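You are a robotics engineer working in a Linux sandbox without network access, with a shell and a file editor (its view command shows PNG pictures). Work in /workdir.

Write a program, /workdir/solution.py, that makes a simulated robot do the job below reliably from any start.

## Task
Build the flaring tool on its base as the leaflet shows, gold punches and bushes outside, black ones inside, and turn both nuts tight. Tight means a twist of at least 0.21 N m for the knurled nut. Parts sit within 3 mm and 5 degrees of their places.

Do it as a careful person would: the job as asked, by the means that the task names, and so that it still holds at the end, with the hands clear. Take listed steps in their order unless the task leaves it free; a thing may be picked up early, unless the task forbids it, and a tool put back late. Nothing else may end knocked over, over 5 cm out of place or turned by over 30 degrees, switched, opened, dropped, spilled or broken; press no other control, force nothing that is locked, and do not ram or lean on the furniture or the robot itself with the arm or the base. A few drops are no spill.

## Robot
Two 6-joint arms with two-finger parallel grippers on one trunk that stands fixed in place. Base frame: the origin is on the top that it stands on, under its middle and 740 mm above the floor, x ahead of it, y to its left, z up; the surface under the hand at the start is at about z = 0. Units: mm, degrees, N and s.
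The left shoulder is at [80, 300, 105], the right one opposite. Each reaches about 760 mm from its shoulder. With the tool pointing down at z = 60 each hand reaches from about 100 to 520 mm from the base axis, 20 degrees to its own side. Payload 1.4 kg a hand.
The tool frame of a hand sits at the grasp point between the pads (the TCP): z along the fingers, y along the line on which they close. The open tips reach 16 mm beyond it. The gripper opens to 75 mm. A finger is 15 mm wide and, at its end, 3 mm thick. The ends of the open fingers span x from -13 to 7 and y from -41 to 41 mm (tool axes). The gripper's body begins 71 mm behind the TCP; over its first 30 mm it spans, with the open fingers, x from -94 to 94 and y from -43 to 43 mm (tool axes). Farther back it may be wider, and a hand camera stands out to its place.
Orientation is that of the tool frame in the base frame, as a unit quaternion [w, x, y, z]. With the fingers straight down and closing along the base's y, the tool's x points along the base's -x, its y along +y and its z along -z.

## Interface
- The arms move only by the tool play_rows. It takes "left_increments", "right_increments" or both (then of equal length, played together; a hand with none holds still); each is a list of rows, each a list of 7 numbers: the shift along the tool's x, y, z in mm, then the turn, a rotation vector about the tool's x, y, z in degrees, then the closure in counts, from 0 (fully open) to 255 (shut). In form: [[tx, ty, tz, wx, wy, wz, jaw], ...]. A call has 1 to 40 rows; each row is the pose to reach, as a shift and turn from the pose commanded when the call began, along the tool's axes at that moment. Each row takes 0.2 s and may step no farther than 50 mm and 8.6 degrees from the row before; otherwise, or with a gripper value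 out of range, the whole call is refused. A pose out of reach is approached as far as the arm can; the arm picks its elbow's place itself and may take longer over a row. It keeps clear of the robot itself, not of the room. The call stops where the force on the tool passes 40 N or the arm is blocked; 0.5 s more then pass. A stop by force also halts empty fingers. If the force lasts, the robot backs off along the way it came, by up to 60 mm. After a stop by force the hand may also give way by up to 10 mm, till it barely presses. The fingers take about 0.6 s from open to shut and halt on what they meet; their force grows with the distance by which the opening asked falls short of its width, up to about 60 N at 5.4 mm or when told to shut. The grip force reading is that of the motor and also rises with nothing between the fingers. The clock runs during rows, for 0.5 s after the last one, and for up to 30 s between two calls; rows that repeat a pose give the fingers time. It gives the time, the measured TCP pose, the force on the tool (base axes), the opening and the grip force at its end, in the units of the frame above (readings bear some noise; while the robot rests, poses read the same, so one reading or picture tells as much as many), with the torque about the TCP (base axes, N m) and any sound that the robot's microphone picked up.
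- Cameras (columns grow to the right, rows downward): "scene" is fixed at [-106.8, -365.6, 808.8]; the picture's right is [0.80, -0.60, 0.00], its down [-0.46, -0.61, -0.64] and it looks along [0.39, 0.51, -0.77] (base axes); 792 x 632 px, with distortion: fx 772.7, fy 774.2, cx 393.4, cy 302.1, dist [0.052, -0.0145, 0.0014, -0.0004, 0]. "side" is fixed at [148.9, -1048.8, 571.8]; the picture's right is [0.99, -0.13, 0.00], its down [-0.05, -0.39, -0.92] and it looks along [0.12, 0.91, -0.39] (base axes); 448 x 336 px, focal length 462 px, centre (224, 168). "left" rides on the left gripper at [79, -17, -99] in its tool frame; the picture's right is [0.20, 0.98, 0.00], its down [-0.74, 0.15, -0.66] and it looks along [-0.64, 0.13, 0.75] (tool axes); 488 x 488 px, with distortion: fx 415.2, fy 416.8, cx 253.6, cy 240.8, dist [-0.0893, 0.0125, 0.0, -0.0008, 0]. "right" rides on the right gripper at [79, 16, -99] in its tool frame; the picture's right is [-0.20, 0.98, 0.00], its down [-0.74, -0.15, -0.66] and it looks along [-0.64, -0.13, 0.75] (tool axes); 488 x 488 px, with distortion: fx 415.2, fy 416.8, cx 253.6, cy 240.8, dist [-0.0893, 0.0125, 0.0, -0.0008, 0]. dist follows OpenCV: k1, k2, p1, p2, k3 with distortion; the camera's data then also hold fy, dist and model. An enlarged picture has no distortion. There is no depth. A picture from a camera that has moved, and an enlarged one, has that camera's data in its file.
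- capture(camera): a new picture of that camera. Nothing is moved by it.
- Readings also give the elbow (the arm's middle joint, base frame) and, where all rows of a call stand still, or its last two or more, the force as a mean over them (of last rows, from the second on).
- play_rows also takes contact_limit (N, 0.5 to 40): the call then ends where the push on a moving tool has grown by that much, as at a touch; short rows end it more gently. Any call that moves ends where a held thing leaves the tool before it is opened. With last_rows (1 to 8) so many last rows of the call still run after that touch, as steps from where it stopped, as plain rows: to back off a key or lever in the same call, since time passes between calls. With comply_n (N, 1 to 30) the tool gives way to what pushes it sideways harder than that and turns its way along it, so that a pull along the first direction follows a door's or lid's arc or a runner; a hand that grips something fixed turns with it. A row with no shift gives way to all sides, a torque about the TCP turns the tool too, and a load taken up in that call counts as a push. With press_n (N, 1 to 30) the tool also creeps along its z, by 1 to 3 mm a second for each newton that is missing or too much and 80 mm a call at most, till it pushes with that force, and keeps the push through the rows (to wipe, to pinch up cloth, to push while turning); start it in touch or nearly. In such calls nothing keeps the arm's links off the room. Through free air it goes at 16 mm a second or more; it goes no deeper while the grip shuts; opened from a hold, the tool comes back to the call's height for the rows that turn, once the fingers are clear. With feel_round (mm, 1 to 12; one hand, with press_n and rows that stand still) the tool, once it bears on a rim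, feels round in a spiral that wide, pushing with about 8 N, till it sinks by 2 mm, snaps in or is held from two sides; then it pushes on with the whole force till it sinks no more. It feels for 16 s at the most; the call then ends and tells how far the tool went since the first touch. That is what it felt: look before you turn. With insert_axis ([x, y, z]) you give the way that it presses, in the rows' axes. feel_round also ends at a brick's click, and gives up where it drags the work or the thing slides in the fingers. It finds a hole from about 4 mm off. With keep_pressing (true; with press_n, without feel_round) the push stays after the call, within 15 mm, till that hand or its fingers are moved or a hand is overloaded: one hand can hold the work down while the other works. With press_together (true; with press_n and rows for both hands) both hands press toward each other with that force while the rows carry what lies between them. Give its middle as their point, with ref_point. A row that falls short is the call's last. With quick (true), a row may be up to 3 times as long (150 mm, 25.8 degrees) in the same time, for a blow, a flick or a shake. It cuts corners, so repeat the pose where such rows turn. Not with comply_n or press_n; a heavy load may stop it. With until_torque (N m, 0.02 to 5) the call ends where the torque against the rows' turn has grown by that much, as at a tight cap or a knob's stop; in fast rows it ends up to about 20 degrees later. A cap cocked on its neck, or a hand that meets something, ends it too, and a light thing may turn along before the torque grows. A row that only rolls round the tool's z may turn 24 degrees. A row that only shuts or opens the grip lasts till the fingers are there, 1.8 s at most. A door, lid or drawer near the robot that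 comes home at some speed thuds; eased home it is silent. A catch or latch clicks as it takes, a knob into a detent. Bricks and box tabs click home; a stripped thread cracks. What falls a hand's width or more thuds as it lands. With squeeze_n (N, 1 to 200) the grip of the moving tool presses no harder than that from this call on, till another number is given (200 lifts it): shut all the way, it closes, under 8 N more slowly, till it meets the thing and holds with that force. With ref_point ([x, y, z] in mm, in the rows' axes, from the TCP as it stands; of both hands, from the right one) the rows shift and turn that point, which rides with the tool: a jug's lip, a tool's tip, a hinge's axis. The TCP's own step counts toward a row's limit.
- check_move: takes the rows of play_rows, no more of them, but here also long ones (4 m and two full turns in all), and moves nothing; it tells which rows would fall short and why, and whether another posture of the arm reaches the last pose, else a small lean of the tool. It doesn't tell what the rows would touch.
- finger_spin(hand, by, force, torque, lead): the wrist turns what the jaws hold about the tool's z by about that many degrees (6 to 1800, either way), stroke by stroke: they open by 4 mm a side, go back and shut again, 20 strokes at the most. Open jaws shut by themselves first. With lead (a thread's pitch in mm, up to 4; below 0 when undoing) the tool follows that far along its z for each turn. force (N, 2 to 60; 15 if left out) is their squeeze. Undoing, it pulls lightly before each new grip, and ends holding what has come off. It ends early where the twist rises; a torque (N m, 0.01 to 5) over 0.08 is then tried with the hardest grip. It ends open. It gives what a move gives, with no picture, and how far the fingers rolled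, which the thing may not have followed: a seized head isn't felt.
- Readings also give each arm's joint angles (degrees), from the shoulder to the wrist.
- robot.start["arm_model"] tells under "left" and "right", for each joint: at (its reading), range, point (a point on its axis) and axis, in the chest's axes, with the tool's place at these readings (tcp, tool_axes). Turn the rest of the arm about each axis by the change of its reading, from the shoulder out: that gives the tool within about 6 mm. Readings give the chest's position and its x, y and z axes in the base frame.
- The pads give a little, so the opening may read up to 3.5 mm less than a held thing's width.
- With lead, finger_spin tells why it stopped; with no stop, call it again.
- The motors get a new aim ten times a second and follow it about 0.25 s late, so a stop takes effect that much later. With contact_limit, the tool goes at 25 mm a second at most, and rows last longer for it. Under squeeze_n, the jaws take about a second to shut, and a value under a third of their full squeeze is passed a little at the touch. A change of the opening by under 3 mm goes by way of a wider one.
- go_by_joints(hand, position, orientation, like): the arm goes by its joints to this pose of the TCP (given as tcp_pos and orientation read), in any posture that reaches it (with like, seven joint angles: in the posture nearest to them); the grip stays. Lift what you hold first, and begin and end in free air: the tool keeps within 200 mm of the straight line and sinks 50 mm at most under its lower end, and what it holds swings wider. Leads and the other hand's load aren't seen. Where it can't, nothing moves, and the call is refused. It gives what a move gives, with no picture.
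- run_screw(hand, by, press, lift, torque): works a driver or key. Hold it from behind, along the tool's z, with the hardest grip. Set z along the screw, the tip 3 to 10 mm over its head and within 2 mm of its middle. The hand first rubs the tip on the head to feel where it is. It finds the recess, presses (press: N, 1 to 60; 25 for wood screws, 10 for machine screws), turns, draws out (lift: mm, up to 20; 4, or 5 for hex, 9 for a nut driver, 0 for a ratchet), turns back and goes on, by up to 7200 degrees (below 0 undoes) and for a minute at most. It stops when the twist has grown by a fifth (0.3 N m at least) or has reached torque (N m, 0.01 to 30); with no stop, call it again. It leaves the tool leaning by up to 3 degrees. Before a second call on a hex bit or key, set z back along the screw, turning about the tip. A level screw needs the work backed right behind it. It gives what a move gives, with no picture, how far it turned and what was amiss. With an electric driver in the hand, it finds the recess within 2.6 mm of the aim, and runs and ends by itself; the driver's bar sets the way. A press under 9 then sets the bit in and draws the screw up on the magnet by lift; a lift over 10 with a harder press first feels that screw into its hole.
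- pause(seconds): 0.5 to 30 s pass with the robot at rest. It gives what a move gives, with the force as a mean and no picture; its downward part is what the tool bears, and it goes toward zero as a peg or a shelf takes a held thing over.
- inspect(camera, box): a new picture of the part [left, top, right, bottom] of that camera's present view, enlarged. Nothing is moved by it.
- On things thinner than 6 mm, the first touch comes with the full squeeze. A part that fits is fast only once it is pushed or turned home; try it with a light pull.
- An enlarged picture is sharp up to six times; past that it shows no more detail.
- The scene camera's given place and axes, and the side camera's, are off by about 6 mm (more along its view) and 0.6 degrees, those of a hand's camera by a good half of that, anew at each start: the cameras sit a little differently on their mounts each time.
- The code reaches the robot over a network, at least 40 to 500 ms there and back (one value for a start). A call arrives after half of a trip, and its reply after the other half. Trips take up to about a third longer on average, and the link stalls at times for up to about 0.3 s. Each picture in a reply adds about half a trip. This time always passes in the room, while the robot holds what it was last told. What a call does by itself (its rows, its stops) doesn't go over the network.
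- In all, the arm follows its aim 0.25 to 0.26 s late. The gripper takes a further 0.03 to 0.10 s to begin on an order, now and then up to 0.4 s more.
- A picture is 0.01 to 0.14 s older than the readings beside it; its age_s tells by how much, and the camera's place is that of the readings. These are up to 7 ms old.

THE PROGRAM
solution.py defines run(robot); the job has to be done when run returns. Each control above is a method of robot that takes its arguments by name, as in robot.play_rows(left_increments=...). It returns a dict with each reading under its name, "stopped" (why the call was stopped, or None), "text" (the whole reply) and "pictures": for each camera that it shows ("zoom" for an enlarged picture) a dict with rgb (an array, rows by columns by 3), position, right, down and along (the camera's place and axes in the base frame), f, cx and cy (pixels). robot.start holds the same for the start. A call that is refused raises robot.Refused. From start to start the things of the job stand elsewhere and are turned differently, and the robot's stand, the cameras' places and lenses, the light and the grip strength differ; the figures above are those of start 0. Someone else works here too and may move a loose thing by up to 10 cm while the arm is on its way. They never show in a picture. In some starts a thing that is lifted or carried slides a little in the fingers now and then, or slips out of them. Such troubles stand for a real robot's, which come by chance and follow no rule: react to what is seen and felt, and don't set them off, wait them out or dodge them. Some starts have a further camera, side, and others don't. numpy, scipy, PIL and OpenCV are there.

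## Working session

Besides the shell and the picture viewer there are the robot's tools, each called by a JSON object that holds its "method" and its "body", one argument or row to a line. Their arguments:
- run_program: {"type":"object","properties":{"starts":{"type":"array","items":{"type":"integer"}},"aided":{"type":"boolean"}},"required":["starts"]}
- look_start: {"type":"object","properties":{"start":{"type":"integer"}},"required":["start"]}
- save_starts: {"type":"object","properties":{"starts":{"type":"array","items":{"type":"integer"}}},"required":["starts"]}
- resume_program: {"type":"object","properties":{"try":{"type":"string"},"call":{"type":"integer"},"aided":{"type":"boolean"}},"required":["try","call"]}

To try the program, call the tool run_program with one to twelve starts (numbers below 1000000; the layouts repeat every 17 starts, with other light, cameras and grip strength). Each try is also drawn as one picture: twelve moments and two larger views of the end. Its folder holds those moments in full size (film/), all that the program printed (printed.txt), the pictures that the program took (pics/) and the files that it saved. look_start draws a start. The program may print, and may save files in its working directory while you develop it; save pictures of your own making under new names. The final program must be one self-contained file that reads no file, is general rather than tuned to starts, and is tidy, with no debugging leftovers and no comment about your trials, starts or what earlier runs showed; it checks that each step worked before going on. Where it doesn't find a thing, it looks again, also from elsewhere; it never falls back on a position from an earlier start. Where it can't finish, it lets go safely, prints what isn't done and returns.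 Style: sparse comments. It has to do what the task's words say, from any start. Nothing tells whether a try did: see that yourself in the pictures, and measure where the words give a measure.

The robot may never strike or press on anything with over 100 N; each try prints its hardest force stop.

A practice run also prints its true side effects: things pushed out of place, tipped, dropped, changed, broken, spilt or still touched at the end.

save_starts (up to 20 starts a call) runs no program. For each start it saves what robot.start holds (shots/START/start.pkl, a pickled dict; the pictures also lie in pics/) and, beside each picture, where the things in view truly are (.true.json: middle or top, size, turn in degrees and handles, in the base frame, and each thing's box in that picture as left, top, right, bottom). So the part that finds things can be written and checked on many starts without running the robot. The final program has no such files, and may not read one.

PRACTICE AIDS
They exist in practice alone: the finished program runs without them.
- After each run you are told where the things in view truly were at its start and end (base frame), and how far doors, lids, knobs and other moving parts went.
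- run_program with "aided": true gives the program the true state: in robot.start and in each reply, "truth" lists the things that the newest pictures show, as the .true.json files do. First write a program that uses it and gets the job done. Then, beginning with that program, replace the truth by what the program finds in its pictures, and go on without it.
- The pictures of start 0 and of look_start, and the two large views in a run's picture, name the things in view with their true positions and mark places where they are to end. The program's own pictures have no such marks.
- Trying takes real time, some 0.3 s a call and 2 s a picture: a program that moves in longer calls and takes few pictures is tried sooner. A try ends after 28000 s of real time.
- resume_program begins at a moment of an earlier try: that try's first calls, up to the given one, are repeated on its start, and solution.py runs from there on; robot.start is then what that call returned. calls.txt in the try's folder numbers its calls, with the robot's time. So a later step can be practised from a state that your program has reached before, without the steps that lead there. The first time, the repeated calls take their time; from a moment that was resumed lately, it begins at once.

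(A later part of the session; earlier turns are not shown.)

```bash
cd /workdir; cat src/d_arm.py; cat src/e_paths.py
```

```text
from c_vision import *


# ---------------------------------------------------------------- the arms

JOINT_LO, JOINT_HI = np.array([-100, -70, 18, -86, -80, -116]), np.array([100, 110, 165, 86.5, 80, 116])
SHOULDER, UPPER_ARM, FOREARM, CRANK, WRIST, TOOL = 20.1, 263.7, 252.1, 13.73, 73.4, (44.0, 0.0, 166.3)
TIP, FULL_OPEN = 16.0, 75.0
TIPS = np.array([0, 0, TIP])
# Sections of a finger: z, least x, thickness.
FINGER = np.array([(16, -5, 2.8), (6, -14.5, 4.8), (-10, -29, 7.6), (-25, -43, 14), (-42, -63, 21),
                   (-51, -93, 26), (-62, -93, 26)])
FINGER_FRONT = 5.5


def finger_spheres():
    rows = []
    for z in (15.6, 12, 6, 0, -8, -16, -25, -34, -42, -51, -60):
        back, thick = (np.interp(-z, -FINGER[:, 0], FINGER[:, k]) for k in (1, 2))
        margin = 0.4 + (15.6 - z) * 0.05
        for x in np.linspace(back, FINGER_FRONT, int((FINGER_FRONT - back) / (4 + margin * 2)) + 2):
            rows += [(x, y, z, margin) for y in np.linspace(margin * 0.8, thick, 2 + int(thick / 13))]
    return np.array(rows)


def body_spheres(side):
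    rows = [(x, y, -73, 14) for x in np.linspace(-83, -3, 8) for y in np.linspace(-34, 34, 7)]
    rows += [(-44, 0, z, 36) for z in (-105, -130)] + [(-44, y, -166, 42) for y in (-15, 15)]
    rows += [(87, -18 * side, -107, 21)] + [(x, -0.2 * x * side, -120, 14) for x in (0, 20, 40, 60, 75)]
    return np.array(rows, float)


FINGER_SPHERES = finger_spheres()
LINK_SPHERES = {1: [(0, 0, z, 52) for z in (60, 130, 200, 264)],
                2: [(-60, 0, z, 50) for z in (30, 90, 150, 200, 245)] + [(0, 0, 0, 52)],
                3: [(0, 0, 30, 42), (-45, 0, 73, 42), (45, 0, 73, 42)]}


class Trouble(Exception):
    """A step that did not work and may be tried again."""


def chain(q):
    """The frames of the links and of the tool, seen from the arm's own base."""
    q = np.moveaxis(np.asarray(q, float), -1, 0)
    crank = np.radians(CRANK)
    L = [turn(2, q[0]) @ shift(x=SHOULDER)]
    L.append(L[0] @ turn(1, q[1]))
    L.append(L[1] @ shift(z=UPPER_ARM) @ turn(1, q[2]))
    L.append(L[2] @ shift(-FOREARM * np.sin(crank), 0, FOREARM * np.cos(crank)) @ turn(1, q[3]))
    L.append(L[3] @ shift(z=WRIST) @ turn(0, q[4]))
    return L + [L[4] @ turn(2, q[5]) @ shift(*TOOL)]


def unchain(T):
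    W = T[..., :3, 3] - T[..., :3, :3] @ TOOL
    yaw = heading(W)
    R = turn(2, -yaw) @ T
    pitch = np.arctan2(R[..., 0, 2], R[..., 2, 2]) % (2 * np.pi)
    r = np.hypot(W[..., 0], W[..., 1]) - SHOULDER - WRIST * np.sin(pitch)
    z = W[..., 2] - WRIST * np.cos(pitch)
    bent = np.arccos(np.clip((r * r + z * z - UPPER_ARM ** 2 - FOREARM ** 2) / (2 * UPPER_ARM * FOREARM), -1, 1))
    q1 = np.degrees(np.arctan2(r, z) - np.arctan2(FOREARM * np.sin(bent), UPPER_ARM + FOREARM * np.cos(bent)))
    q2 = np.degrees(bent) + CRANK
    return np.stack([yaw, q1, q2, np.degrees(pitch) - q1 - q2, -np.degrees(np.arcsin(R[..., 1, 2].clip(-1, 1))),
                     np.degrees(np.arctan2(R[..., 1, 0], R[..., 1, 1]))], -1)


def paced(path, step, degrees):
    """Rows through waypoints in joint space, easing in and out."""
    def between(t):
        return np.stack([np.interp(t, np.arange(len(path)), q) for q in path.T], -1)

    at = np.linspace(0, len(path) - 1, 1 + max(60, 3 * len(path)))
    T = chain(between(at))[-1]
    d = twist(inv(T[:-1]) @ T[1:])
    rows = np.r_[0, np.cumsum(np.maximum(norm(d[:, :3], axis=1) / step, norm(d[:, 3:], axis=1) / degrees) + 1e-9)]
    n = int(rows[-1] + 0.95) + 1
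    pace = np.minimum(1, 0.55 * np.minimum(np.arange(1, n + 1), np.arange(n, 0, -1)))
    return list(between(np.interp(np.cumsum(pace) / pace.sum() * rows[-1], rows, at)))


def jaw_counts(width):
    return int(round(255 * (1 - np.clip(width / FULL_OPEN, 0, 1))))


class Arm:
    """Joint angles and poses are true ones, but for aim and read, which are as the motors count them.

    errors: six joint offsets, four sags, shift and turn of the camera, tilt and shift of the base.
    """

    def __init__(self, robot, name):
        self.robot, self.name, self.side = robot, name, 1 if name == "left" else -1
        self.axis = np.array([60.0, 300.0 * self.side, 105.0])
        self.jaw, self.held, self.grasp, self.load = 0, None, None, None
        self.take(robot.start)
        self.lose_track()
        picture = robot.start["pictures"][name]
        self.lens = np.array([picture["f"], picture["cx"], picture["cy"], len(picture["rgb"])])
        self.given_mount = inv(shift(*self.axis) @ chain(self.read)[-1]) @ camera_pose(picture)
        self.errors = np.zeros(21)
        self.body = body_spheres(self.side)
        self.rest = np.array([42.0 * self.side, -35, 115, 76, 0, 0])

    def take(self, reply):
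        self.reply = reply
        R = Rotation.from_quat(np.roll(reply[self.name + "_orientation"], -1)).as_matrix()
        self.read = unchain(frame(R, reply[self.name + "_tcp_pos"] - self.axis))

    @property
    def width(self):
        return self.reply[self.name + "_width"]

    @property
    def mount(self):
        about_tips = shift(z=TIP) @ from_twist(np.r_[0, 0, 0, self.errors[13:16]]) @ shift(z=-TIP)
        return about_tips @ shift(*self.errors[10:13]) @ self.given_mount

    @property
    def stand(self):
        return from_twist(np.r_[self.axis + self.errors[18:], self.errors[16:18], 0])

    @property
    def q(self):
        return self.read + self.bend(self.read)

    @property
    def pose(self):
        return self.links(self.q)[-1]

    def links(self, q):
        stand = self.stand
        return [stand @ T for T in chain(q)]

    def solve(self, T):
        return unchain(inv(self.stand) @ T)

    def slack(self, q):
        """Degrees left to the nearest joint limit."""
        q = q - self.errors[:6] - np.r_[0, self.errors[6:10], 0] * (0, 8, 4, 0, 0, 0)
        return np.minimum(q - JOINT_LO, JOINT_HI - q).min(-1)

    def gravity(self, q):
        L = chain(q)
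        at = [T[..., :3, 3] for T in L]
        masses = [(1.4, (at[1] + at[2]) / 2), (1.0, (at[2] + at[3]) / 2), (0.8, (at[3] + at[4]) / 2),
                  (0.8, at[4] + 70 * L[5][..., :3, 2])]
        return np.stack([sum(m * (np.cross(p - at[j], -0.00981 * UP) * L[j][..., :3, int(j < 4)]).sum(-1)
                             for m, p in masses[j - 1:]) for j in range(1, 5)], -1)

    def bend(self, q):
        """True less read joint angles: an offset and a sag under the arm's weight."""
        out = np.zeros(np.shape(q)) + self.errors[:6]
        out[..., 1:5] += self.errors[6:10] * self.gravity(q)
        return out

    def as_read(self, q):
        return q - self.bend(q - self.bend(q))

    def hand_spheres(self, width):
        half = FINGER_SPHERES + (0, width / 2, 0, 0)
        return np.concatenate([half, half * (1, -1, 1, 1), self.body])

    def hand_hulls(self, T):
        hulls = [apply(T, grid((-94, 8), (-46, 46), (-68, -85)).T)]
        for sign, (a, b) in itertools.product((-1, 1), zip(FINGER, FINGER[1:])):
            hulls.append(apply(T, [(x, sign * (self.width / 2 + y), z) for z, back, thick in (a, b)
                                   for x in (back, FINGER_FRONT) for y in (0, thick)]))
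        return hulls

    def hand_solids(self, T):
        parts = [box((-94, -46, -85), (8, 46, -62))]
        for sign, (a, b) in itertools.product((-1, 1), zip(FINGER, FINGER[1:])):
            near, far = sorted((sign * self.width / 2, sign * (self.width / 2 + b[2])))
            parts.append(box((b[1], near, b[0]), (FINGER_FRONT, far, a[0])))
        return [s.moved(T) for s in parts]

    def solids(self, margin=0.0):
        L = self.links(self.q)
        at = [T[:3, 3] for T in L]
        knee = apply(L[2], (-60, 0, 0))
        parts = [rod(self.axis * (1, 1, 0), self.axis + 40 * UP, 58), rod(at[1], apply(L[1], (0, 0, 310)), 52),
                 rod(knee - 40 * L[2][:3, 2], at[3] + 35 * L[2][:3, 2], 52),
                 box((-88, -45, -35), (88, 45, 110)).moved(L[3]),
                 box((-96, -66, -170), (10, 66, -20)).moved(L[5]), box((-45, -50, -25), (9, 50, 17)).moved(L[5]),
                 box((0, -34, -130), (104, 34, -90)).moved(L[5])]
        return [Solid(s.T, s.half + margin, s.rounded) for s in parts]

    def gaps(self, q, solids, width, load=None, brush=0.0):
        """Clearance of the arm and its load at each row of joint angles; the fingertips may brush the table."""
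        L = self.links(q)
        S = self.hand_spheres(width) if load is None else np.concatenate([self.hand_spheres(width), load])
        P = [apply(L[5], S[:, :3])] + [apply(L[k], np.array(v)[:, :3]) for k, v in LINK_SPHERES.items()]
        radii = np.concatenate([S[:, 3]] + [np.array(v)[:, 3] for v in LINK_SPHERES.values()])
        gap = clearance(np.concatenate(P, 1), radii, solids, floor=-brush * (radii < 1.7))
        folded = q[:, 2] > 110
        own = apply(inv(L[1][folded]) @ L[5][folded], S[:, :3])
        own[..., 2] -= own[..., 2].clip(-60, UPPER_ARM)
        gap[folded] = np.minimum(gap[folded], (norm(own, axis=2) - S[:, 3]).min(1) - 54)
        return gap

    def play(self, aims, **options):
        """Sends rows; returns why the arm stopped, if it did."""
        for first in range(0, len(aims), 40):
            part = np.array(aims[first:first + 40])
            rows = twist(inv(chain(self.aim)[-1]) @ chain(part)[-1]).round(3).tolist()
            self.take(self.robot.play_rows(**{self.name + "_increments": [r + [self.jaw] for r in rows]}, **options))
            stopped = self.reply["stopped"] or ("out of reach" in self.reply["text"] and "out of reach")
            if stopped:
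                self.aim = self.stopped_at(np.concatenate([[self.aim], part]), stopped)
                return stopped
            self.aim = part[-1]
        return None

    def stopped_at(self, aims, why):
        """A stop at a touch leaves the command on the rows' line; any other leaves it near the reading."""
        q = np.concatenate([np.linspace(a, b, 12) for a, b in zip(aims, aims[1:])])
        miss = norm(apply(chain(q)[-1], TIPS[None])[:, 0] - apply(chain(self.read)[-1], TIPS), axis=1)
        if "contact" in why and miss.min() < 6:
            self.doubt[:3, :3] += 0.5 * np.eye(3)
            return q[miss.argmin()]
        self.lose_track()
        return self.aim

    def lose_track(self):
        self.aim, self.doubt = self.read, np.diag([9.0] * 3 + [0.6] * 3)
        self.doubt_at = chain(self.aim)[-1][:3, 3]

    def resync(self):
        """After a free move: weighs the reading against the pose that is believed to be commanded."""
        A, R = chain(self.aim)[-1], chain(self.read)[-1]
        lever = np.eye(6)
        lever[:3, 3:] = np.radians(np.cross(np.eye(3), A[:3, 3] - self.doubt_at)).T
        about = shift(*A[:3, 3])
        miss = twist(inv(about) @ R @ inv(A) @ about)
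        doubt = lever @ self.doubt @ lever.T + np.diag([0.01 + 20 * (norm(miss[:3]) > 8)] * 3 + [0.0005] * 3)
        gain = doubt @ inv(doubt + np.diag([3.0] * 3 + [0.25] * 3))
        self.aim = unchain(about @ from_twist(gain @ miss) @ inv(about) @ A)
        self.doubt, self.doubt_at = doubt - gain @ doubt, A[:3, 3]

    def follow(self, path, step=44.0, hold=1, degrees=7.6, **options):
        aims = paced(np.concatenate([[self.aim], self.as_read(np.array(path))]), step, degrees)
        return self.play(aims + aims[-1:] * hold, **options)

    def cruise(self, way, solids, hold):
        """Goes from corner to corner of a route, the slower the nearer it passes something."""
        aims = [self.aim]
        for a, b in zip(way, way[1:]):
            speed = np.interp(self.gaps(np.linspace(a, b, 60), solids, self.width, self.load), (2, 11), (0.25, 1))
            aims += paced(np.array([aims[-1], self.as_read(b)]), 44 * speed, 7.6 * speed)
            aims += aims[-1:]
        return self.play(aims[1:] + aims[-1:] * (hold - 1))

    def creep(self, poses, trim, **options):
        """Steps through free air, adding to trim what the joints fall short by."""
        for goal in self.as_read(self.solve(poses)):
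            if self.play([goal + trim], **options):
                break
            trim[:] = np.clip(trim + 0.6 * np.clip(goal - self.read, -0.6, 0.6), -1.5, 1.5)

    def line(self, T, start=None):
        start = self.pose if start is None else start
        d = twist(inv(start) @ T)
        n = int(max(norm(d[:3]) / 10, norm(d[3:]) / 4)) + 1
        return self.solve(np.array([start @ from_twist(d * (k + 1) / n) for k in range(n)]))

    def slide(self, T, step=12.0, **options):
        return self.follow(self.line(T), step, 0, **options)

    def settle(self, T, within=0.5, tries=6):
        """Nudges the fingertips to a pose; the joints stick, so each nudge adds what is still missing."""
        goal = self.as_read(self.solve(T))
        nudge = np.zeros(6)
        for _ in range(tries):
            miss = norm((apply(self.pose, TIPS) - apply(T, TIPS)) * (1, 1, 0.6))
            if miss < within:
                break
            if miss > 8 or abs(goal + nudge - self.aim).max() > 3:
                self.slide(T, 5)
            else:
                nudge = np.clip(nudge + 0.6 * (goal - self.read), -0.8, 0.8)
                self.play([goal + nudge] * 2)

    def set_jaws(self, width, **options):
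        self.jaw = jaw_counts(width)
        return self.play([self.aim], **options)

    def look(self, box=None):
        if box is None:
            picture = self.robot.capture(camera=self.name)["pictures"][self.name]
        else:
            picture = self.robot.inspect(camera=self.name, box=[int(v) for v in box])["pictures"]["zoom"]
        return self.view_of(picture)

    def look_at(self, thing, margin=12.0):
        """A picture that is enlarged as far as the thing allows."""
        camera = self.pose @ self.mount
        P = apply(inv(camera) @ thing.T, thing.shape.hull)
        uv = P[:, :2] / np.maximum(P[:, 2:], 20) * self.lens[0] + self.lens[1:3]
        side = max(np.ptp(uv, axis=0).max() + 2 * margin * self.lens[0] / norm(P.mean(0)), 170)
        if side > 0.75 * self.lens[3]:
            return self.look()
        corner = np.clip((uv.min(0) + uv.max(0) - side) / 2, 0, self.lens[3] - side)
        return self.look(np.r_[corner, corner + side])

    def view_of(self, picture):
        self.read = unchain(shift(*-self.axis) @ camera_pose(picture) @ inv(self.given_mount))
        view = View(picture)
        view.arm, view.read = self, self.read
        self.repose(view)
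        view.mask = cv2.dilate(view.paint(self.hand_hulls(view.tool)), np.ones((3, 3)),
                               iterations=int(1 + view.f[0] / 200))
        return view

    def repose(self, view):
        view.tool = self.links(view.read + self.bend(view.read))[-1]
        view.T = view.tool @ self.mount
from d_arm import *


# ---------------------------------------------------------------- free moves and viewpoints

JOINT_WEIGHT = np.array([1.0, 1.0, 0.8, 0.6, 0.6, 0.5])
# The layer over the table in which parts may lie that have not been seen.
BLANKET = box((30, -900, 0), (900, 900, 42))


def travel(a, b):
    return norm((a - b) * JOINT_WEIGHT, axis=-1)


def path_is_free(arm, way, zones):
    """Far from its two ends a path needs more room than the ends themselves have."""
    q = np.concatenate([np.linspace(a, b, int(travel(a, b) / 1.2) + 2) for a, b in zip(way, way[1:])])
    tcp = arm.links(q)[-1][:, :3, 3]
    growth = 0.12 * norm(tcp[:, None] - tcp[[0, -1]], axis=2) - 0.8
    return all((arm.gaps(q[k::5], solids, arm.width, arm.load) >= np.minimum((ends + growth[k::5]).min(1), 11)).all()
               for k in range(min(5, len(q))) for solids, ends in zones)


def route(arm, start, goal, obstacles):
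    zones = [(solids, arm.gaps(np.array([start, goal]), solids, arm.width, arm.load)) for solids in (obstacles, [BLANKET])]

    def raised(q, by):
        T = shift(z=by) @ arm.links(q)[-1]
        up = arm.solve(T)
        if arm.slack(up) < 0:
            up = np.clip(up, JOINT_LO + arm.errors[:6], JOINT_HI + arm.errors[:6] - 2)
        return up

    def tucked(q):
        return np.array([q[0], -15, 100, 75, q[4], q[5]])

    leave = [[], [raised(start, 35)], [raised(start, 80)], [raised(start, 130)], [raised(start, 60), tucked(start)]]
    enter = [[], [raised(goal, 35)], [raised(goal, 80)], [raised(goal, 130)], [tucked(goal), raised(goal, 60)]]
    ways = [np.array([start] + a + b + [goal]) for a in leave for b in enter]
    ways.sort(key=lambda w: travel(w[1:], w[:-1]).sum())
    for way in ways:
        if path_is_free(arm, way, zones):
            return way
    rng = np.random.default_rng(0)
    for _ in range(150):
        via = [np.clip(q + rng.normal(0, 1, 6) * (12, 12, 12, 12, 20, 30) - (0, 10, 0, 0, 0, 0),
                       JOINT_LO + 6, JOINT_HI - 6) for q in (start, goal)]
        if path_is_free(arm, [start] + via + [goal], zones):
            return [start] + via + [goal]
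    raise Trouble("no free path for the %s arm" % arm.name)


def viewpoints(arm, point, distances):
    """Joint angles that show a point above the fingers, and the slant of each line of sight."""
    yaw, pitch, lean, far = grid(np.arange(0, 360, 15), (-30, -15, 0, 15, 30), (-30, -15, 0, 15, 30), distances)
    T = turn(2, yaw) @ DOWN @ turn(1, pitch) @ turn(0, lean)
    at = arm.mount[:3, 3] + far[:, None] * (arm.mount[:3, :3] @ unit(np.array([0, -0.2, 1])))
    T[:, :3, 3] = point - (T[:, :3, :3] @ at[..., None])[..., 0]
    q = arm.solve(T)
    ok = arm.slack(q) > 2
    eyes = (T[ok] @ arm.mount)[:, :3, 3]
    return q[ok], eyes, angle(eyes - point, UP)


def first_free(arm, q, cost, solids, width, need=9.0, load=None):
    order = np.argsort(cost)
    order = order[np.isfinite(cost[order])]
    for part in np.array_split(order, len(order) // 60 + 1) if len(order) else ():
        free = part[arm.gaps(q[part], solids, width, load) >= need]
        if len(free):
            return free[0]
    return None
```

```bash
cd /workdir; cat src/i_bench.py src/j_survey.py
```

```text
from h_plan import *


# ---------------------------------------------------------------- what is known of the table

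FIXTURES = ([rod((0, 0, 0), (0, 0, 110), 58), rod((0, 0, 60), (-170, 0, 560), 30)]
            + [box((20, y - 105, 0), (100, y + 105, 5)) for y in (-300, 300)])
FOLDS = [(-33, 120, 70), (-15, 120, 58), (-35, 110, 80), (5, 88, 80), (22, 70, 80), (38, 45, 80)]


class Bench:
    def __init__(self, robot):
        self.robot = robot
        self.arms = [Arm(robot, "left"), Arm(robot, "right")]
        self.scene_pose = camera_pose(robot.start["pictures"]["scene"])
        self.things, self.base, self.board, self.leaflet = [], None, None, None
        self.screens, self.limits = [box((120, -900, 0), (900, 900, 112))], [680, 520, 520]
        self.white, self.refuted, self.hints = {}, [], []
        self.rng, self.setbacks, self.surveyed = np.random.default_rng(0), 0, False

    def other(self, arm):
        return self.arms[arm is self.arms[0]]

    def room(self, *but):
        far, left, right = self.limits
        walls = [box((far, -2000, 0), (2000, 2000, 900)), box((-900, left, 0), (2000, 2000, 900)),
                 box((-900, -2000, 0), (2000, -right - 60, 150))]
        return (FIXTURES + walls + self.screens
                + solids_of(t for t in self.things if t not in but and t.on not in self.arms))

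    def obstacles(self, arm):
        return self.room() + self.other(arm).solids(30)

    def airspace(self, arm):
        return self.obstacles(arm) + [BLANKET]

    def group(self, thing):
        return [thing] + [t for t in self.things if t.on is thing]

    def loose(self, shape=None):
        return [t for t in self.things if t.shape in ([shape] if shape else PINS + PLATES) and t.on in (None, self.board)]

    def relocate(self, thing, T):
        move = T @ inv(thing.T)
        for t in self.group(thing):
            t.T = move @ t.T

    def go(self, arm, q, hold=1):
        stopped = arm.cruise(route(arm, arm.q, q, self.obstacles(arm)), self.obstacles(arm), hold)
        if stopped:
            raise Trouble("the %s arm was stopped: %s" % (arm.name, stopped))
        if arm.held is None:
            arm.resync()

    def park(self, arm):
        if travel(arm.q, arm.rest) > 6:
            self.go(arm, arm.rest)

    def unveil(self, P):
        """Folds both arms so that they hide few of these points from the scene camera."""
        for arm in self.arms:
            read, ranked, solids = arm.read, [], self.room() + self.other(arm).solids(40)
            for yaw, fold in itertools.product(range(-75, 91, 15), FOLDS):
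                arm.read = np.array([yaw * arm.side, *fold, 0, 0.0])
                if arm.gaps(arm.read[None], solids, FULL_OPEN)[0] > 10:
                    veiled = hidden(P, self.scene_pose[:3, 3], arm.solids(10)).sum()
                    ranked.append((veiled + 0.03 * travel(arm.read, arm.rest), list(arm.read)))
            arm.read = read
            if ranked and travel(arm.q, min(ranked)[1]) > 6:
                self.go(arm, np.array(min(ranked)[1]))

    def on_table(self, P):
        """Which points are where a part could be."""
        far, left, right = np.array(self.limits) - 15
        ok = (P[..., 0] < far) & (P[..., 1] < left) & (P[..., 1] > -right)
        for s in FIXTURES:
            ok &= s.distance(P * (1, 1, 0)) > 5
        if self.leaflet:
            x, y, _ = np.moveaxis(apply(LEAFLET_SLANT @ inv(self.leaflet.T), P), -1, 0)
            ok &= (x < 10) | (abs(y) > 220)
        return ok

    def scene_view(self, box=None):
        if box is None:
            picture = self.robot.capture(camera="scene")["pictures"]["scene"]
        else:
            picture = self.robot.inspect(camera="scene", box=[int(v) for v in box])["pictures"]["zoom"]
        view = View(picture, self.scene_pose)
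        bodies = [Solid(s.T, s.half + 8, s.rounded) for s in FIXTURES] + self.arms[0].solids(10) + self.arms[1].solids(10)
        view.paint([s.corners() for s in bodies], view.mask)
        return self.tinted(view, "scene", box is None)

    def hand_view(self, arm):
        view = arm.look()
        view.paint([s.corners() for s in FIXTURES + self.other(arm).solids() + arm.solids()[:1]], view.mask)
        return self.tinted(view, arm.name, True)

    def tinted(self, view, camera, whole):
        """Notes the table's colour in this camera."""
        if whole:
            uv = np.int32(grid(np.arange(4, view.size[0], 6), np.arange(4, view.size[1], 6)).T)
            x, y, _ = view.ground(uv).T
            bare = (view.mask | view.cover(self.things))[uv[:, 1], uv[:, 0]] == 0
            uv = uv[bare & (x > 60) & (x < self.limits[0] - 100) & (y < self.limits[1]) & (-y < self.limits[2] - 100)]
            if len(uv) > 200:
                self.white[camera] = np.median(view.rgb[uv[:, 1], uv[:, 0]], 0)
        view.white = self.white.get(camera, np.median(view.rgb, (0, 1)))
        return view

    def widen(self, view):
        """Moves the walls out as far as bare table is seen."""
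        out, table = np.arange(500, 860, 10), colour_map(view, "table")
        for k, across in enumerate((np.arange(-500, 500, 20), np.arange(100, 700, 15), np.arange(100, 700, 15))):
            a, b = np.meshgrid(out * (1, 1, -1)[k], across, indexing="ij")
            seen = sample(view, table, np.stack([a, b, 0 * a] if k == 0 else [b, a, 0 * a], -1)).sum(1) > 6
            self.limits[k] = int(max([self.limits[k], *(out[seen] - 15)]))

    def look_from(self, arm, point, distances, prefer=lambda sight: 0):
        """Takes an arm to where its camera has a clear view of a point; gives the line of sight, or None."""
        q, eyes, slant = viewpoints(arm, point, distances)
        cost = (2 * np.maximum(slant - 35, 0) + 0.15 * travel(q, arm.q) + prefer(unit(eyes - point))
                + 0.1 * norm(eyes - point, axis=1))
        cost += 100 * np.any([s.blocks(point, eyes) for s in self.room() if s.distance(point) > 8], 0)
        self.park(self.other(arm))
        k = first_free(arm, q, cost, self.airspace(arm), FULL_OPEN)
        if k is not None:
            arm.jaw = 0
            self.go(arm, q[k], hold=3)
            return unit(eyes[k] - point)

    def nearer(self, point):
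        return self.arms[int(point[1] < 0)]
from i_bench import *


# ---------------------------------------------------------------- the first look round

def calibrate(bench):
    """Each arm looks at the base and the board from several sides."""
    calibration = Calibration(bench.arms)
    marks = {thing: calibration.landmark(thing.T) for thing in (bench.base, bench.board)}
    for arm in bench.arms:
        visited, good = [], 0
        bench.park(bench.other(arm))
        while good < 7 and len(visited) < 12:
            for target in [bench.board] * (arm.side > 0 and len(visited) % 3 != 2) + [bench.base]:
                point = target.T[:3, 3] + 30 * UP
                q, eyes, slant = viewpoints(arm, point, (280, 340, 420))
                cost = 3 * np.maximum(slant - 45, 0) + 0.15 * travel(q, arm.q) + 0.1 * norm(eyes - point, axis=1)
                cost -= np.min([travel(q, v) for v in visited], 0) if visited else 0
                k = first_free(arm, q, cost, bench.airspace(arm), FULL_OPEN)
                if k is not None:
                    break
            else:
                raise Trouble("the %s arm finds no place to look from" % arm.name)
            bench.go(arm, q[k], hold=3)
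            if not visited:
                calibration.set_mount(arm, fit_fingertips(arm.look((110, 100, 400, 390))))
            visited.append(q[k])
            view, used = bench.hand_view(arm), False
            for thing in sorted(marks, key=lambda t: t is not target):
                arm.repose(view)
                if thing is target or view.shows(view.project(thing.centre[None]))[0]:
                    group = bench.group(thing)
                    search, spin = (55, 6) if good + used == 0 else (25, 3) if good < 4 else (10, 0)
                    fit = Fit(view, group, (15, 15, 15, 3, 3, 3), bench.room(*group), reach=6 if good < 3 else 4,
                              search=search, tries=spins(view.eye - thing.centre, spin), keep=2)
                    if fit.support > 0.5 and fit.count > 150:
                        calibration.add(view, marks[thing], fit)
                        calibration.solve()
                        used = True
                        for t, mark in marks.items():
                            bench.relocate(t, calibration.pose(mark))
            good += used
        if good < 3:
            raise Trouble("the %s camera does not see the base" % arm.name)


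WANTED = {PUNCH_PLATE: 1, BACKING_PLATE: 1, DIE_PLATE: 1, RACK: 1, DOWEL: 2, COLLAR: 2, SPRING: 2, NUT: 2,
          **{shape: 2 for shape in [*BUSH.values(), *PUNCH.values()]}}


def missing(bench):
    return [shape for shape, count in WANTED.items() if sum(t.shape is shape for t in bench.things) < count]


def table_cells(bench):
    x, y = grid(*(np.arange(lo + 60, hi - 30, 22) for lo, hi in TABLE))
    P = np.stack([x, y, 0 * x], 1)
    P[:, 2] = floor_under(P, [t.solids()[0] for t in bench.things if not t.shape.round and t.shape is not LEAFLET]) + 6
    return P


def sees(bench, view, P):
    return view.shows(view.project(P), 12) & ~hidden(P, view.eye, solids_of(bench.things))


def tiles(bench, view, P):
    """Enlarged parts of the scene picture that cover these points."""
    uv, size = view.project(P), view.size / 3.2
    left = np.ones(len(uv), bool)
    while left.any():
        corners = np.clip(uv[left][::3] - size / 2, 0, view.size - size)
        holds = ((uv > corners[:, None] + 14 * (corners[:, None] > 0))
                 & (uv < corners[:, None] + size - 14 * (corners[:, None] + size < view.size - 1))).all(2)
        k = (holds & left).sum(1).argmax()
        if not (holds[k] & left).any():
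            return
        left &= ~holds[k]
        yield bench.scene_view(np.r_[corners[k], corners[k] + size])


def overview(bench):
    """The scene camera's picture with the arms left out, and enlarged parts of it."""
    P, whole, close = table_cells(bench), None, []
    for _ in range(5):
        bench.unveil(P[bench.on_table(P)])
        view = bench.scene_view()
        seen = sees(bench, view, P)
        whole = view.filled(whole) if whole else view
        bench.widen(whole)
        seen &= bench.on_table(P)
        close += tiles(bench, view, P[seen])
        uv = view.project(P)
        P = P[~seen & ((uv > 12) & (uv < view.size - 13)).all(1) & ~hidden(P, view.eye, solids_of(bench.things) + FIXTURES)]
        if bench.on_table(P).sum() < 15 or seen.sum() < 10:
            break
    return whole, close


def lookouts(bench, whole, close):
    """Wide views of the table, each with the closer views that go with it: the scene camera's, then the hands'."""
    yield whole, close
    P = table_cells(bench)
    P = P[bench.on_table(P)]
    unseen = ~np.any([sees(bench, view, P) for view in close], 0)
    for _ in range(2):
        while unseen.any():
            busy = np.min([norm(P[unseen] - t.centre, axis=1) for t in bench.things if t.shape is not LEAFLET], 0)
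            crowd = (norm(P[unseen][:, None] - P[unseen], axis=2) < 110) @ (1 / (40 + busy) ** 2)
            point = bench.hints.pop(0) if bench.hints else P[unseen][crowd.argmax()]
            unseen &= norm(P - point, axis=1) > 35
            arm = bench.nearer(point)
            if bench.look_from(arm, point, (230, 280, 330)) is not None:
                view = bench.hand_view(arm)
                unseen &= ~(sees(bench, view, P) & (norm(P - view.eye, axis=1) < 380))
                yield view, [view]
        unseen[:] = True


def look_over(bench, thing, spin=6):
    """Places a plate, the base or the parts block by views from two sides; tells whether it is there."""
    loose, group, sights = thing.shape in PLATES, bench.group(thing), []
    freedom = np.array([1, 1, 1, 1, 1, 1] if loose else [1, 1, 0.05, 0.01, 0.01, 1])
    C, arm = np.diag(np.square(freedom * (8 + spin, 8 + spin, 6, 5, 5, spin))), bench.nearer(thing.centre)
    for search in (24 + spin, 8):
        for arm in (arm, bench.other(arm)):
            sight = bench.look_from(arm, thing.centre, (240, 290, 340), lambda s: 30 * abs(s @ thing.T[:3, 0]) + sum(
                2 * np.maximum(45 - angle(s, earlier), 0) for earlier in sights))
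            if sight is not None:
                break
        else:
            break
        view, others = bench.hand_view(arm), bench.room(*group)
        fit = Fit(view, group, C, others, reach=5, search=search, tries=spins(UP, spin * (not sights), 2))
        if fit.support < 0.48 or (loose and colour_share(view, Thing(thing.shape, fit.T), others) < 0.57):
            break
        bench.relocate(thing, fit.T if loose else flat(*fit.T[:2, 3], 0, heading(fit.T[:2, 0])))
        C = fit.covariance + np.diag(np.square(freedom * ([1.6] * 3 + [0.5] * 3)))
        sights.append(sight)
    return bool(sights)


def forget(bench, thing):
    bench.things.remove(thing)
    bench.refuted.append(thing)
    bench.hints.append(thing.centre)


def search(bench, whole, close):
    """Looks round until every part is found."""
    for wide, close in lookouts(bench, whole, close):
        bench.widen(wide)
        for shape in (s for s in missing(bench) if not s.round):
            worth, thing = find_slab(wide, shape, bench.things)
            if worth > 0.55 and bench.on_table(thing.centre):
                bench.things.append(thing)
                if shape in PLATES and not look_over(bench, thing):
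                    bench.things.remove(thing)
        shapes = [s for s in missing(bench) if s.round]
        found = [f for view in close for f in find_pins(copy.copy(view), shapes, bench.things)] if shapes else []
        for worth, thing in sorted(found, key=lambda f: -f[0]):
            known = bench.things + bench.refuted * (wide.arm is None)
            fresh = all(norm(thing.centre - t.centre) > 9 for t in known if t.shape.round)
            if fresh and thing.shape in missing(bench) and bench.on_table(thing.centre):
                if worth > (0.92 if wide.arm else 1.05):
                    bench.things.append(thing)
                elif not wide.arm and all(norm(thing.centre - point) > 30 for point in bench.hints):
                    bench.hints.append(thing.centre)
        log('  missing', [s.name for s in missing(bench)], bench.limits)
        if missing(bench) in ([], [RACK]):
            break
    bench.hints = []


def survey(bench):
    bench.things, found = [], {}
    whole, close = overview(bench)
    for shape in (BOARD, BASE, LEAFLET):
        worth, thing = find_slab(whole, shape, bench.things)
        if worth > 0.55:
            found[shape] = thing
            bench.things += [thing] + (stocked(thing) if shape is BOARD else [])
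    if BASE not in found or BOARD not in found:
        raise Trouble("cannot find the base and the parts block")
    bench.base, bench.board, bench.leaflet = found[BASE], found[BOARD], found.get(LEAFLET)
    for thing in (bench.base, bench.board):
        at = whole.ground(whole.project(thing.centre), thing.centre[2] - thing.T[2, 3])
        bench.relocate(thing, flat(*at[:2], 0, heading(thing.T[:2, 0])))
    bench.screens = [] if bench.leaflet else [box((540, -350, 0), (900, 450, 260))]
    calibrate(bench)
    now = [t for t in bench.things if t.shape is not LEAFLET]
    fit = Fit(whole, now, (10, 10, 10, 0.8, 0.8, 0.8), reach=4, search=30, tries=spins(UP, 1.5))
    bench.scene_pose = inv(fit.move) @ bench.scene_pose
    for view in [whole] + close:
        view.T = bench.scene_pose
    if bench.leaflet:
        bench.leaflet.T = inv(fit.move) @ bench.leaflet.T
        bench.screens = [box((85, -213, 0), (160, 213, 140)).moved(bench.leaflet.T @ inv(LEAFLET_SLANT)),
                         box((0, -215, -5), (303, 215, 4)).moved(bench.leaflet.T)]
    bench.surveyed = True
    search(bench, whole, close)
```

```bash
cd /workdir; cat src/k_moves.py src/m_main.py
```

```text
from j_survey import *


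# ---------------------------------------------------------------- planning the moves

class Seat:
    """A part's place on the base. At each gate (a height of its underside) it meets something that it must pass."""

    def __init__(self, shape, x, z, gates, drops=(0,)):
        self.shape, self.T, self.gates, self.drops = shape, shift(x, 0, z), np.array(gates) - z, drops
        self.thing, self.tight = None, False


def assembly_steps():
    def pair(shape, x, *rest):
        return [Seat(shape, s * x, *rest) for s in (-1, 1)]

    def four(shapes, *rest):
        return pair(shapes["black"], INNER, *rest) + pair(shapes["gold"], OUTER, *rest)

    posts = (POST_TOP, 99)
    return [pair(DOWEL, PIN, 6, [22]), [Seat(DIE_PLATE, 0, 22, [46], (0, 4, 8))], four(BUSH, 23, [36], (0, 3, 6)),
            pair(COLLAR, POST, 22, posts, (0, 8, 20)), pair(SPRING, POST, 32, posts, (0, 10)),
            [Seat(PUNCH_PLATE, 0, 70, posts)], four(PUNCH, 54, [84, 72], (0, 3, 6, 10)),
            [Seat(BACKING_PLATE, 0, 94, posts)], pair(NUT, POST, NUT_START, [POST_TOP])]


NUT_START, NUT_END = 111, 102
PICK_RISE, HOVER, DEAR = 50, 10, 60


def pick_site(bench, arm, thing, G, T):
    room, centre = bench.room(thing), Thing(thing.shape, T).centre
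    on_base = bench.base.solids()[0].distance(T[:3, 3] * (1, 1, 0)) < 1
    return Site(arm, thing.shape, G, T, max(PICK_RISE, on_base * (POST_TOP + HOVER - T[2, 3])), room, 12,
                skews=(0, -10, 10, -20, 20) if lies(thing.shape, T) else (0,),
                screens=[s for s in room if s.distance(centre) < 70])


def seat_site(bench, arm, thing, G, seat):
    return Site(arm, seat.shape, G, bench.base.T @ seat.T, seat.gates[0] + HOVER, bench.room(thing), 8, seat.drops,
                screens=bench.base.solids()[1:])


def spot_site(bench, arm, thing, G, T, drops=(0,)):
    return Site(arm, thing.shape, G, T, PICK_RISE, bench.room(thing), 12, drops)


def holds_for(bench, thing):
    """After a setback the costs are shaken, so that another hold gets its turn."""
    G, cost = holds(thing.shape, thing.T[2, 2] > 0.94)
    return G, cost + bench.rng.uniform(0, 5 * min(bench.setbacks, 4), len(cost))


def plan_direct(bench, thing, seat):
    G, cost = holds_for(bench, thing)
    return best_pair([(pick_site(bench, arm, thing, G, thing.T), seat_site(bench, arm, thing, G, seat))
                      for arm in bench.arms], cost)


def stable_tilts(thing):
    """How a part can be put on the table, the way nearest to its present one first."""
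    tilts = [tilt for tilt in resting_tilts(thing.shape) if tilt < 180][:2] if thing.shape.round else [0]
    return tilts if thing.T[2, 2] > 0.94 else tilts[::-1]


def free_spots(bench, thing, tilt, arms, avoid=()):
    """Poses for a part on bare table within reach of these arms, the handiest first."""
    shape = thing.shape
    stances = turn(2, np.arange(0, 360 if tilt else 1 if shape.round else 180, 30)) @ turn(1, tilt)
    stances = shift(z=-apply(stances, shape.hull)[..., 2].min(1)) @ stances @ shift(z=-shape.grip)
    x, y = grid(np.arange(130, 520, 25), np.arange(-450, 451, 25))
    T = (shift(x, y)[:, None] @ stances).reshape(-1, 4, 4) @ shift(z=shape.grip)
    P = apply(T, shape.spheres[::3, :3])
    gap = clearance(P, shape.spheres[::3, 3], bench.room(thing) + list(avoid), 70, -np.inf)
    cost = 70 - gap + bench.rng.uniform(0, 25, len(T))
    for arm in arms:
        cost += 0.3 * np.maximum(abs(norm(P.mean(1)[:, :2] - arm.axis[:2], axis=1) - 340) - 40, 0)
    order = np.argsort(cost)
    return T[order[((gap > 22) & bench.on_table(P).all(1))[order]]]


def plan_aside(bench, thing, seat=None, avoid=()):
    """A move to bare table; with a seat, to a place from which the part can then be fitted. Gives cost, stop, place."""
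    G, cost = holds_for(bench, thing)
    firsts, found = {}, [(np.inf, None, None)]
    for arm in bench.arms:
        site = pick_site(bench, arm, thing, G, thing.T)
        usable = [hold for hold in np.argsort(cost + site.cost.min(1))[:150] if site.best(hold)][:60]
        if usable:
            firsts[arm] = G[usable], cost[usable], pick_site(bench, arm, thing, G[usable], thing.T)
    H, next_cost = holds(thing.shape)
    seats = {arm: seat_site(bench, arm, thing, H, seat) for arm in bench.arms} if seat else {}
    seats = {arm: site for arm, site in seats.items() if np.isfinite(site.cost).any()}
    tries = [zip(itertools.repeat((a, b)), free_spots(bench, thing, stable_tilts(thing)[0], {a, b}, avoid)[:40])
             for a in firsts for b in (seats if seat else [a])]
    for count, ((a, b), T) in enumerate(t for turn_of_all in zip(*tries) for t in turn_of_all):
        G, cost, site = firsts[a]
        first, stop = best_pair([(site, spot_site(bench, a, thing, G, T))], cost)
        if stop:
            second = best_pair([(pick_site(bench, b, thing, H, T), seats[b])], next_cost)[0] if seat else 0
            found.append((first + second, stop, T))
        if count > 8 and min(f[0] for f in found) < 45 + 2 * count:
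            break
    return min(found, key=lambda f: f[0])


def plan_step(bench, seats):
    """The next move towards filling one of these seats: the part, the stop where it is picked and its goal."""
    jobs = [(thing, seat) for seat in seats for thing in bench.loose(seat.shape)]
    direct = []
    for thing, seat in jobs:
        direct.append((*plan_direct(bench, thing, seat), thing, seat))
        if direct[-1][0] < 25:
            break
    cost, stop, thing, goal = min(direct, key=lambda d: d[0])
    if cost < DEAR or (stop and thing.staged):
        return thing, stop, goal
    for part, seat in sorted(dict(jobs).items(), key=lambda job: job[0].staged):
        both, first, T = plan_aside(bench, part, seat)
        if both < cost + 25:
            return part, first, T
    if stop:
        return thing, stop, goal
    crowd = sorted(((min(norm(t.centre - part.centre) for part, _ in jobs) - t.shape.hi[0], t) for t in bench.loose()),
                   key=lambda c: c[0] + 40 * c[1].staged)
    for gap, thing in crowd[:6]:
        _, stop, T = plan_aside(bench, thing, avoid=solids_of(part for part, _ in jobs))
        if stop:
            return thing, stop, T
    raise Trouble("no arm can take the %s" % seats[0].shape.name)


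def awkwardness(bench, T):
    """How badly a base at T suits the arms: one must turn each nut, and the one by the parts block does most."""
    def strain(r, most):
        return np.maximum(r - most, 0) + np.maximum(200 - r, 0)

    posts = apply(T, [(-POST, 0, 0), (POST, 0, 0)])[..., :2]
    main = bench.nearer(bench.board.centre)
    near, far = (norm(posts - arm.axis[:2], axis=-1) for arm in (main, bench.other(main)))
    return ((2 * np.minimum(strain(near, 320), strain(far, 320)) + 0.4 * strain(near, 400)).sum(-1)
            + 0.4 * np.maximum(far.mean(-1) - 440, 0))


def plan_drag(bench):
    """A pull on a post that brings the base nearer: the stop, the base's poses on the way and what is in the way."""
    base, trail = bench.base, 122
    end, bearing, length = grid((0, 180), np.arange(-110, 111, 10), np.arange(30, 331, 20))
    s = length[:, None] * np.linspace(0, 1, 10)
    swing = bearing[:, None] - 2 * np.degrees(np.arctan(np.tan(np.radians(bearing[:, None] / 2)) * np.exp(-s / trail)))
    hitch = (base.T @ turn(2, end) @ shift(POST))[:, None]
    pulled = hitch @ turn(2, bearing[:, None]) @ shift(s) @ turn(2, -bearing[:, None])
    ways = np.concatenate([pulled @ turn(2, share * swing) for share in (0.6, 1)], 1) @ inv(hitch) @ base.T
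    gain = awkwardness(bench, base.T) - awkwardness(bench, ways[:, [9, -1]]).mean(1) - 0.04 * length
    rim = BASE.spheres[(abs(BASE.spheres[:, :2]) > BASE.hi[:2] - 4).any(1)][::2]

    def gaps(T, solids):
        return clearance(apply(T, rim[:, :3]), rim[:, 3], solids, 50, -np.inf)

    loose = [t for t in bench.loose() if t.T[2, 3] < 20]
    fixed = bench.room(*bench.group(base), *loose)
    options = []
    for k in np.flatnonzero(gain > 15):
        room = gaps(ways[k], fixed)
        if room.min() > min(10, room[0] - 0.5):
            blockers = [t for t in loose if gaps(ways[k], t.solids()).min() < min(20, gaps(base.T[None], t.solids())[0] - 0.5)]
            options.append((gain[k] - 0.6 * (50 - room[-1]) - 15 * len(blockers), k, blockers))
    G, cost = holds(GUIDE)
    G, cost = G[1::4], cost[1::4]
    for worth, k, blockers in sorted(options, key=lambda o: -o[0])[:40]:
        around = bench.room(*bench.group(base), *blockers)
        pulls = pulled[k] @ inv(hitch[k])
        sites = [Site(arm, GUIDE, G, hitch[k, 0], 75, around + base.solids(), 16) for arm in bench.arms]
        for site in sites:
            for pull in (pulls[5], pulls[-1], shift(z=75) @ pulls[-1]):
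                site.cost += 15 / np.maximum(site.arm.slack(site.arm.solve(pull @ site.tool)), 1e-3)
        for total, site, hold in sorted(((cost[h] + site.cost[h].min(), site, h) for site in sites for h in range(len(G))),
                                        key=lambda c: c[0]):
            stop = total < DEAR and site.best(hold)
            if worth > 0 and stop and stop.cost < DEAR and all(
                    stop.arm.gaps(stop.arm.solve(shift(z=np.arange(0, 76, 25)) @ pulls[j % 10] @ stop.tool),
                                  around + Thing(BASE, ways[k, j]).solids(), stop.width).min() > 2 for j in (3, 6, 9, 16, 19)):
                return stop, pulls[-1], ways[k], blockers
    return None


NUT_HOLD = shift(z=11) @ DOWN @ shift(z=-NUT.grip)


def plan_strokes(bench, centre):
    """The arm that can turn a nut farthest in one stroke, where the stroke begins and how long it is."""
    yaws, options = np.arange(720, 0, -5), []
    for arm in bench.arms:
        low, high, above = (arm.slack(arm.solve(shift(*centre[:2], z) @ turn(2, yaws) @ inv(NUT_HOLD)))
                            for z in (NUT_END, NUT_START, NUT_START + 18))
        fine = np.minimum(low, high) > 1.2
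        options += [(5 * np.cumprod(fine[k + 1:]).sum(), yaws[k], arm) for k in np.flatnonzero(fine & (above > 1.2))]
    span, yaw, arm = max(options, key=lambda o: o[0], default=(0, 0, None))
    return arm, yaw, span
from l_skills import *


# ---------------------------------------------------------------- the job

def withdraw(bench, arm):
    """Lifts a hand clear and leaves it empty."""
    arm.play([arm.aim] * 3)
    if arm.held and arm.width < 2:
        arm.held.T = arm.pose @ arm.grasp
        bench.things.remove(arm.held)
        bench.hints.append(arm.held.centre * (1, 1, 0))
        arm.held = arm.load = None
    if not arm.held and arm.jaw == 255:
        arm.set_jaws(arm.width + 12, squeeze_n=200)
    ups = shift(z=np.arange(0, 120, 8)) @ arm.pose
    ups = ups[:max(1, np.cumprod(arm.slack(arm.solve(ups)) > 0).sum())]
    clear = arm.gaps(arm.solve(ups), bench.airspace(arm), arm.width, arm.load) > 8
    if not clear[0]:
        arm.slide(ups[clear.argmax() if clear.any() else -1], 8)
    if arm.held:
        see_held(bench, arm)
        lay_down(bench, arm)


def find_again(bench, view, thing):
    """Checks where the base or the parts block is, and follows it if it has been moved."""
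    group = bench.group(thing)
    for search, spin in ((6, 0), (130, 45)):
        fit = Fit(view, group, (search, search, 1, 0.1, 0.1, 1 + spin), bench.room(*group), reach=4, search=search,
                  tries=spins(UP, spin, 3))
        if fit.support > 0.55:
            if norm(fit.x) > 4:
                bench.relocate(thing, flat(*fit.T[:2, 3], 0, heading(fit.T[:2, 0])))
                look_over(bench, thing)
            return
    look_over(bench, thing, 30)


def recover(bench, seats):
    """Empties the hands and finds out anew where everything is."""
    for arm in bench.arms:
        withdraw(bench, arm)
    if bench.surveyed:
        views = overview(bench)
        for thing in (bench.base, bench.board):
            find_again(bench, views[0], thing)
        for seat in seats:
            if not seat.thing and seat.shape in missing(bench):
                thing = Thing(seat.shape, bench.base.T @ seat.T, bench.base)
                height = see_seated(bench, bench.nearer(thing.centre), thing, False)
                if height is not None and abs(height) < 2:
                    seat.thing = thing
                    bench.things.append(thing)
        if missing(bench) not in ([], [RACK]):
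            search(bench, *views)


def carry(bench, thing, stop, goal):
    log('==', thing.shape.name, stop.arm.name, thing.centre, 'seat' if isinstance(goal, Seat) else goal[:3, 3], round(stop.cost), twist(inv(stop.tool) @ stop.part @ shift(z=thing.shape.grip) @ DOWN))
    pick(bench, thing, stop)
    if isinstance(goal, Seat):
        fit_in(bench, stop.arm, goal)
    else:
        lay_down(bench, stop.arm, [goal])


def check_plate(bench, thing):
    if thing.shape in PLATES and not look_over(bench, thing):
        forget(bench, thing)
        raise Trouble("the %s is not where it was" % thing.shape.name)


def bring_near(bench):
    """Slides the base to where the arms can work on it, after clearing its way."""
    for _ in range(10):
        plan = awkwardness(bench, bench.base.T) > 45 and plan_drag(bench)
        if not plan:
            return
        stop, pull, ways, blockers = plan
        checkpoint(bench)
        if blockers:
            check_plate(bench, blockers[0])
            _, stop, T = plan_aside(bench, blockers[0], avoid=[Thing(BASE, way).solids()[0] for way in ways[::3]])
            if not stop:
                raise Trouble("the %s is in the way of the base" % blockers[0].shape.name)
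            carry(bench, blockers[0], stop, T)
        else:
            log('== drag', stop.arm.name, pull[:2, 3], twist(bench.base.T), twist(ways[9]), twist(ways[-1]))
            drag(bench, stop, pull, ways[10:])
            log('   now', twist(bench.base.T))


def fill(bench, seats):
    for _ in range(5 * len(seats)):
        empty = [seat for seat in seats if not seat.thing]
        if not empty:
            return
        parts = [thing for seat in empty for thing in bench.loose(seat.shape)]
        if not parts:
            raise Trouble("cannot find the %s" % empty[0].shape.name)
        checkpoint(bench)
        check_plate(bench, parts[0])
        carry(bench, *plan_step(bench, empty))
    if not all(seat.thing for seat in seats):
        raise Trouble("the %s does not get to its place" % seats[0].shape.name)


def persist(bench, job, seats=()):
    """Does a job; after a setback it takes stock and tries again."""
    for bench.setbacks in range(10):
        try:
            if bench.setbacks:
                recover(bench, seats)
            return job()
        except (Trouble, bench.robot.Refused) as trouble:
            print("Setback:", trouble)
            log('SETBACK', trouble)
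    raise Trouble("too many setbacks")


def leave(bench):
    """Empties the hands and folds the arms away from the tool."""
    actions = [functools.partial(action, arm) for arm in bench.arms for action in (functools.partial(withdraw, bench), bench.park)]
    if bench.base:
        actions.append(lambda: bench.unveil(apply(bench.base.T, BASE.hull)))
    for action in actions:
        try:
            action()
        except (Trouble, bench.robot.Refused) as trouble:
            print("While leaving:", trouble)


def run(robot):
    bench, steps = Bench(robot), assembly_steps()
    bench.steps = steps; bench = resumed(bench); steps = bench.steps
    nuts = steps[-1]

    def finish():
        fill(bench, nuts)
        tighten(bench, nuts)

    try:
        persist(bench, lambda: bench.surveyed or survey(bench))
        persist(bench, lambda: bring_near(bench))
        for seats in steps[:-1]:
            persist(bench, lambda: fill(bench, seats), seats)
        persist(bench, finish, nuts)
        print("Done: the tool is built and both nuts are tight.")
    except Trouble as trouble:
        undone = [seat.shape.name for seats in steps for seat in seats if not seat.thing]
        print("Not done (%s). Not fitted: %s. Nuts not tight: %d."
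              % (trouble, ", ".join(undone) or "none", sum(not seat.tight for seat in nuts)))
    finally:
        leave(bench)
```

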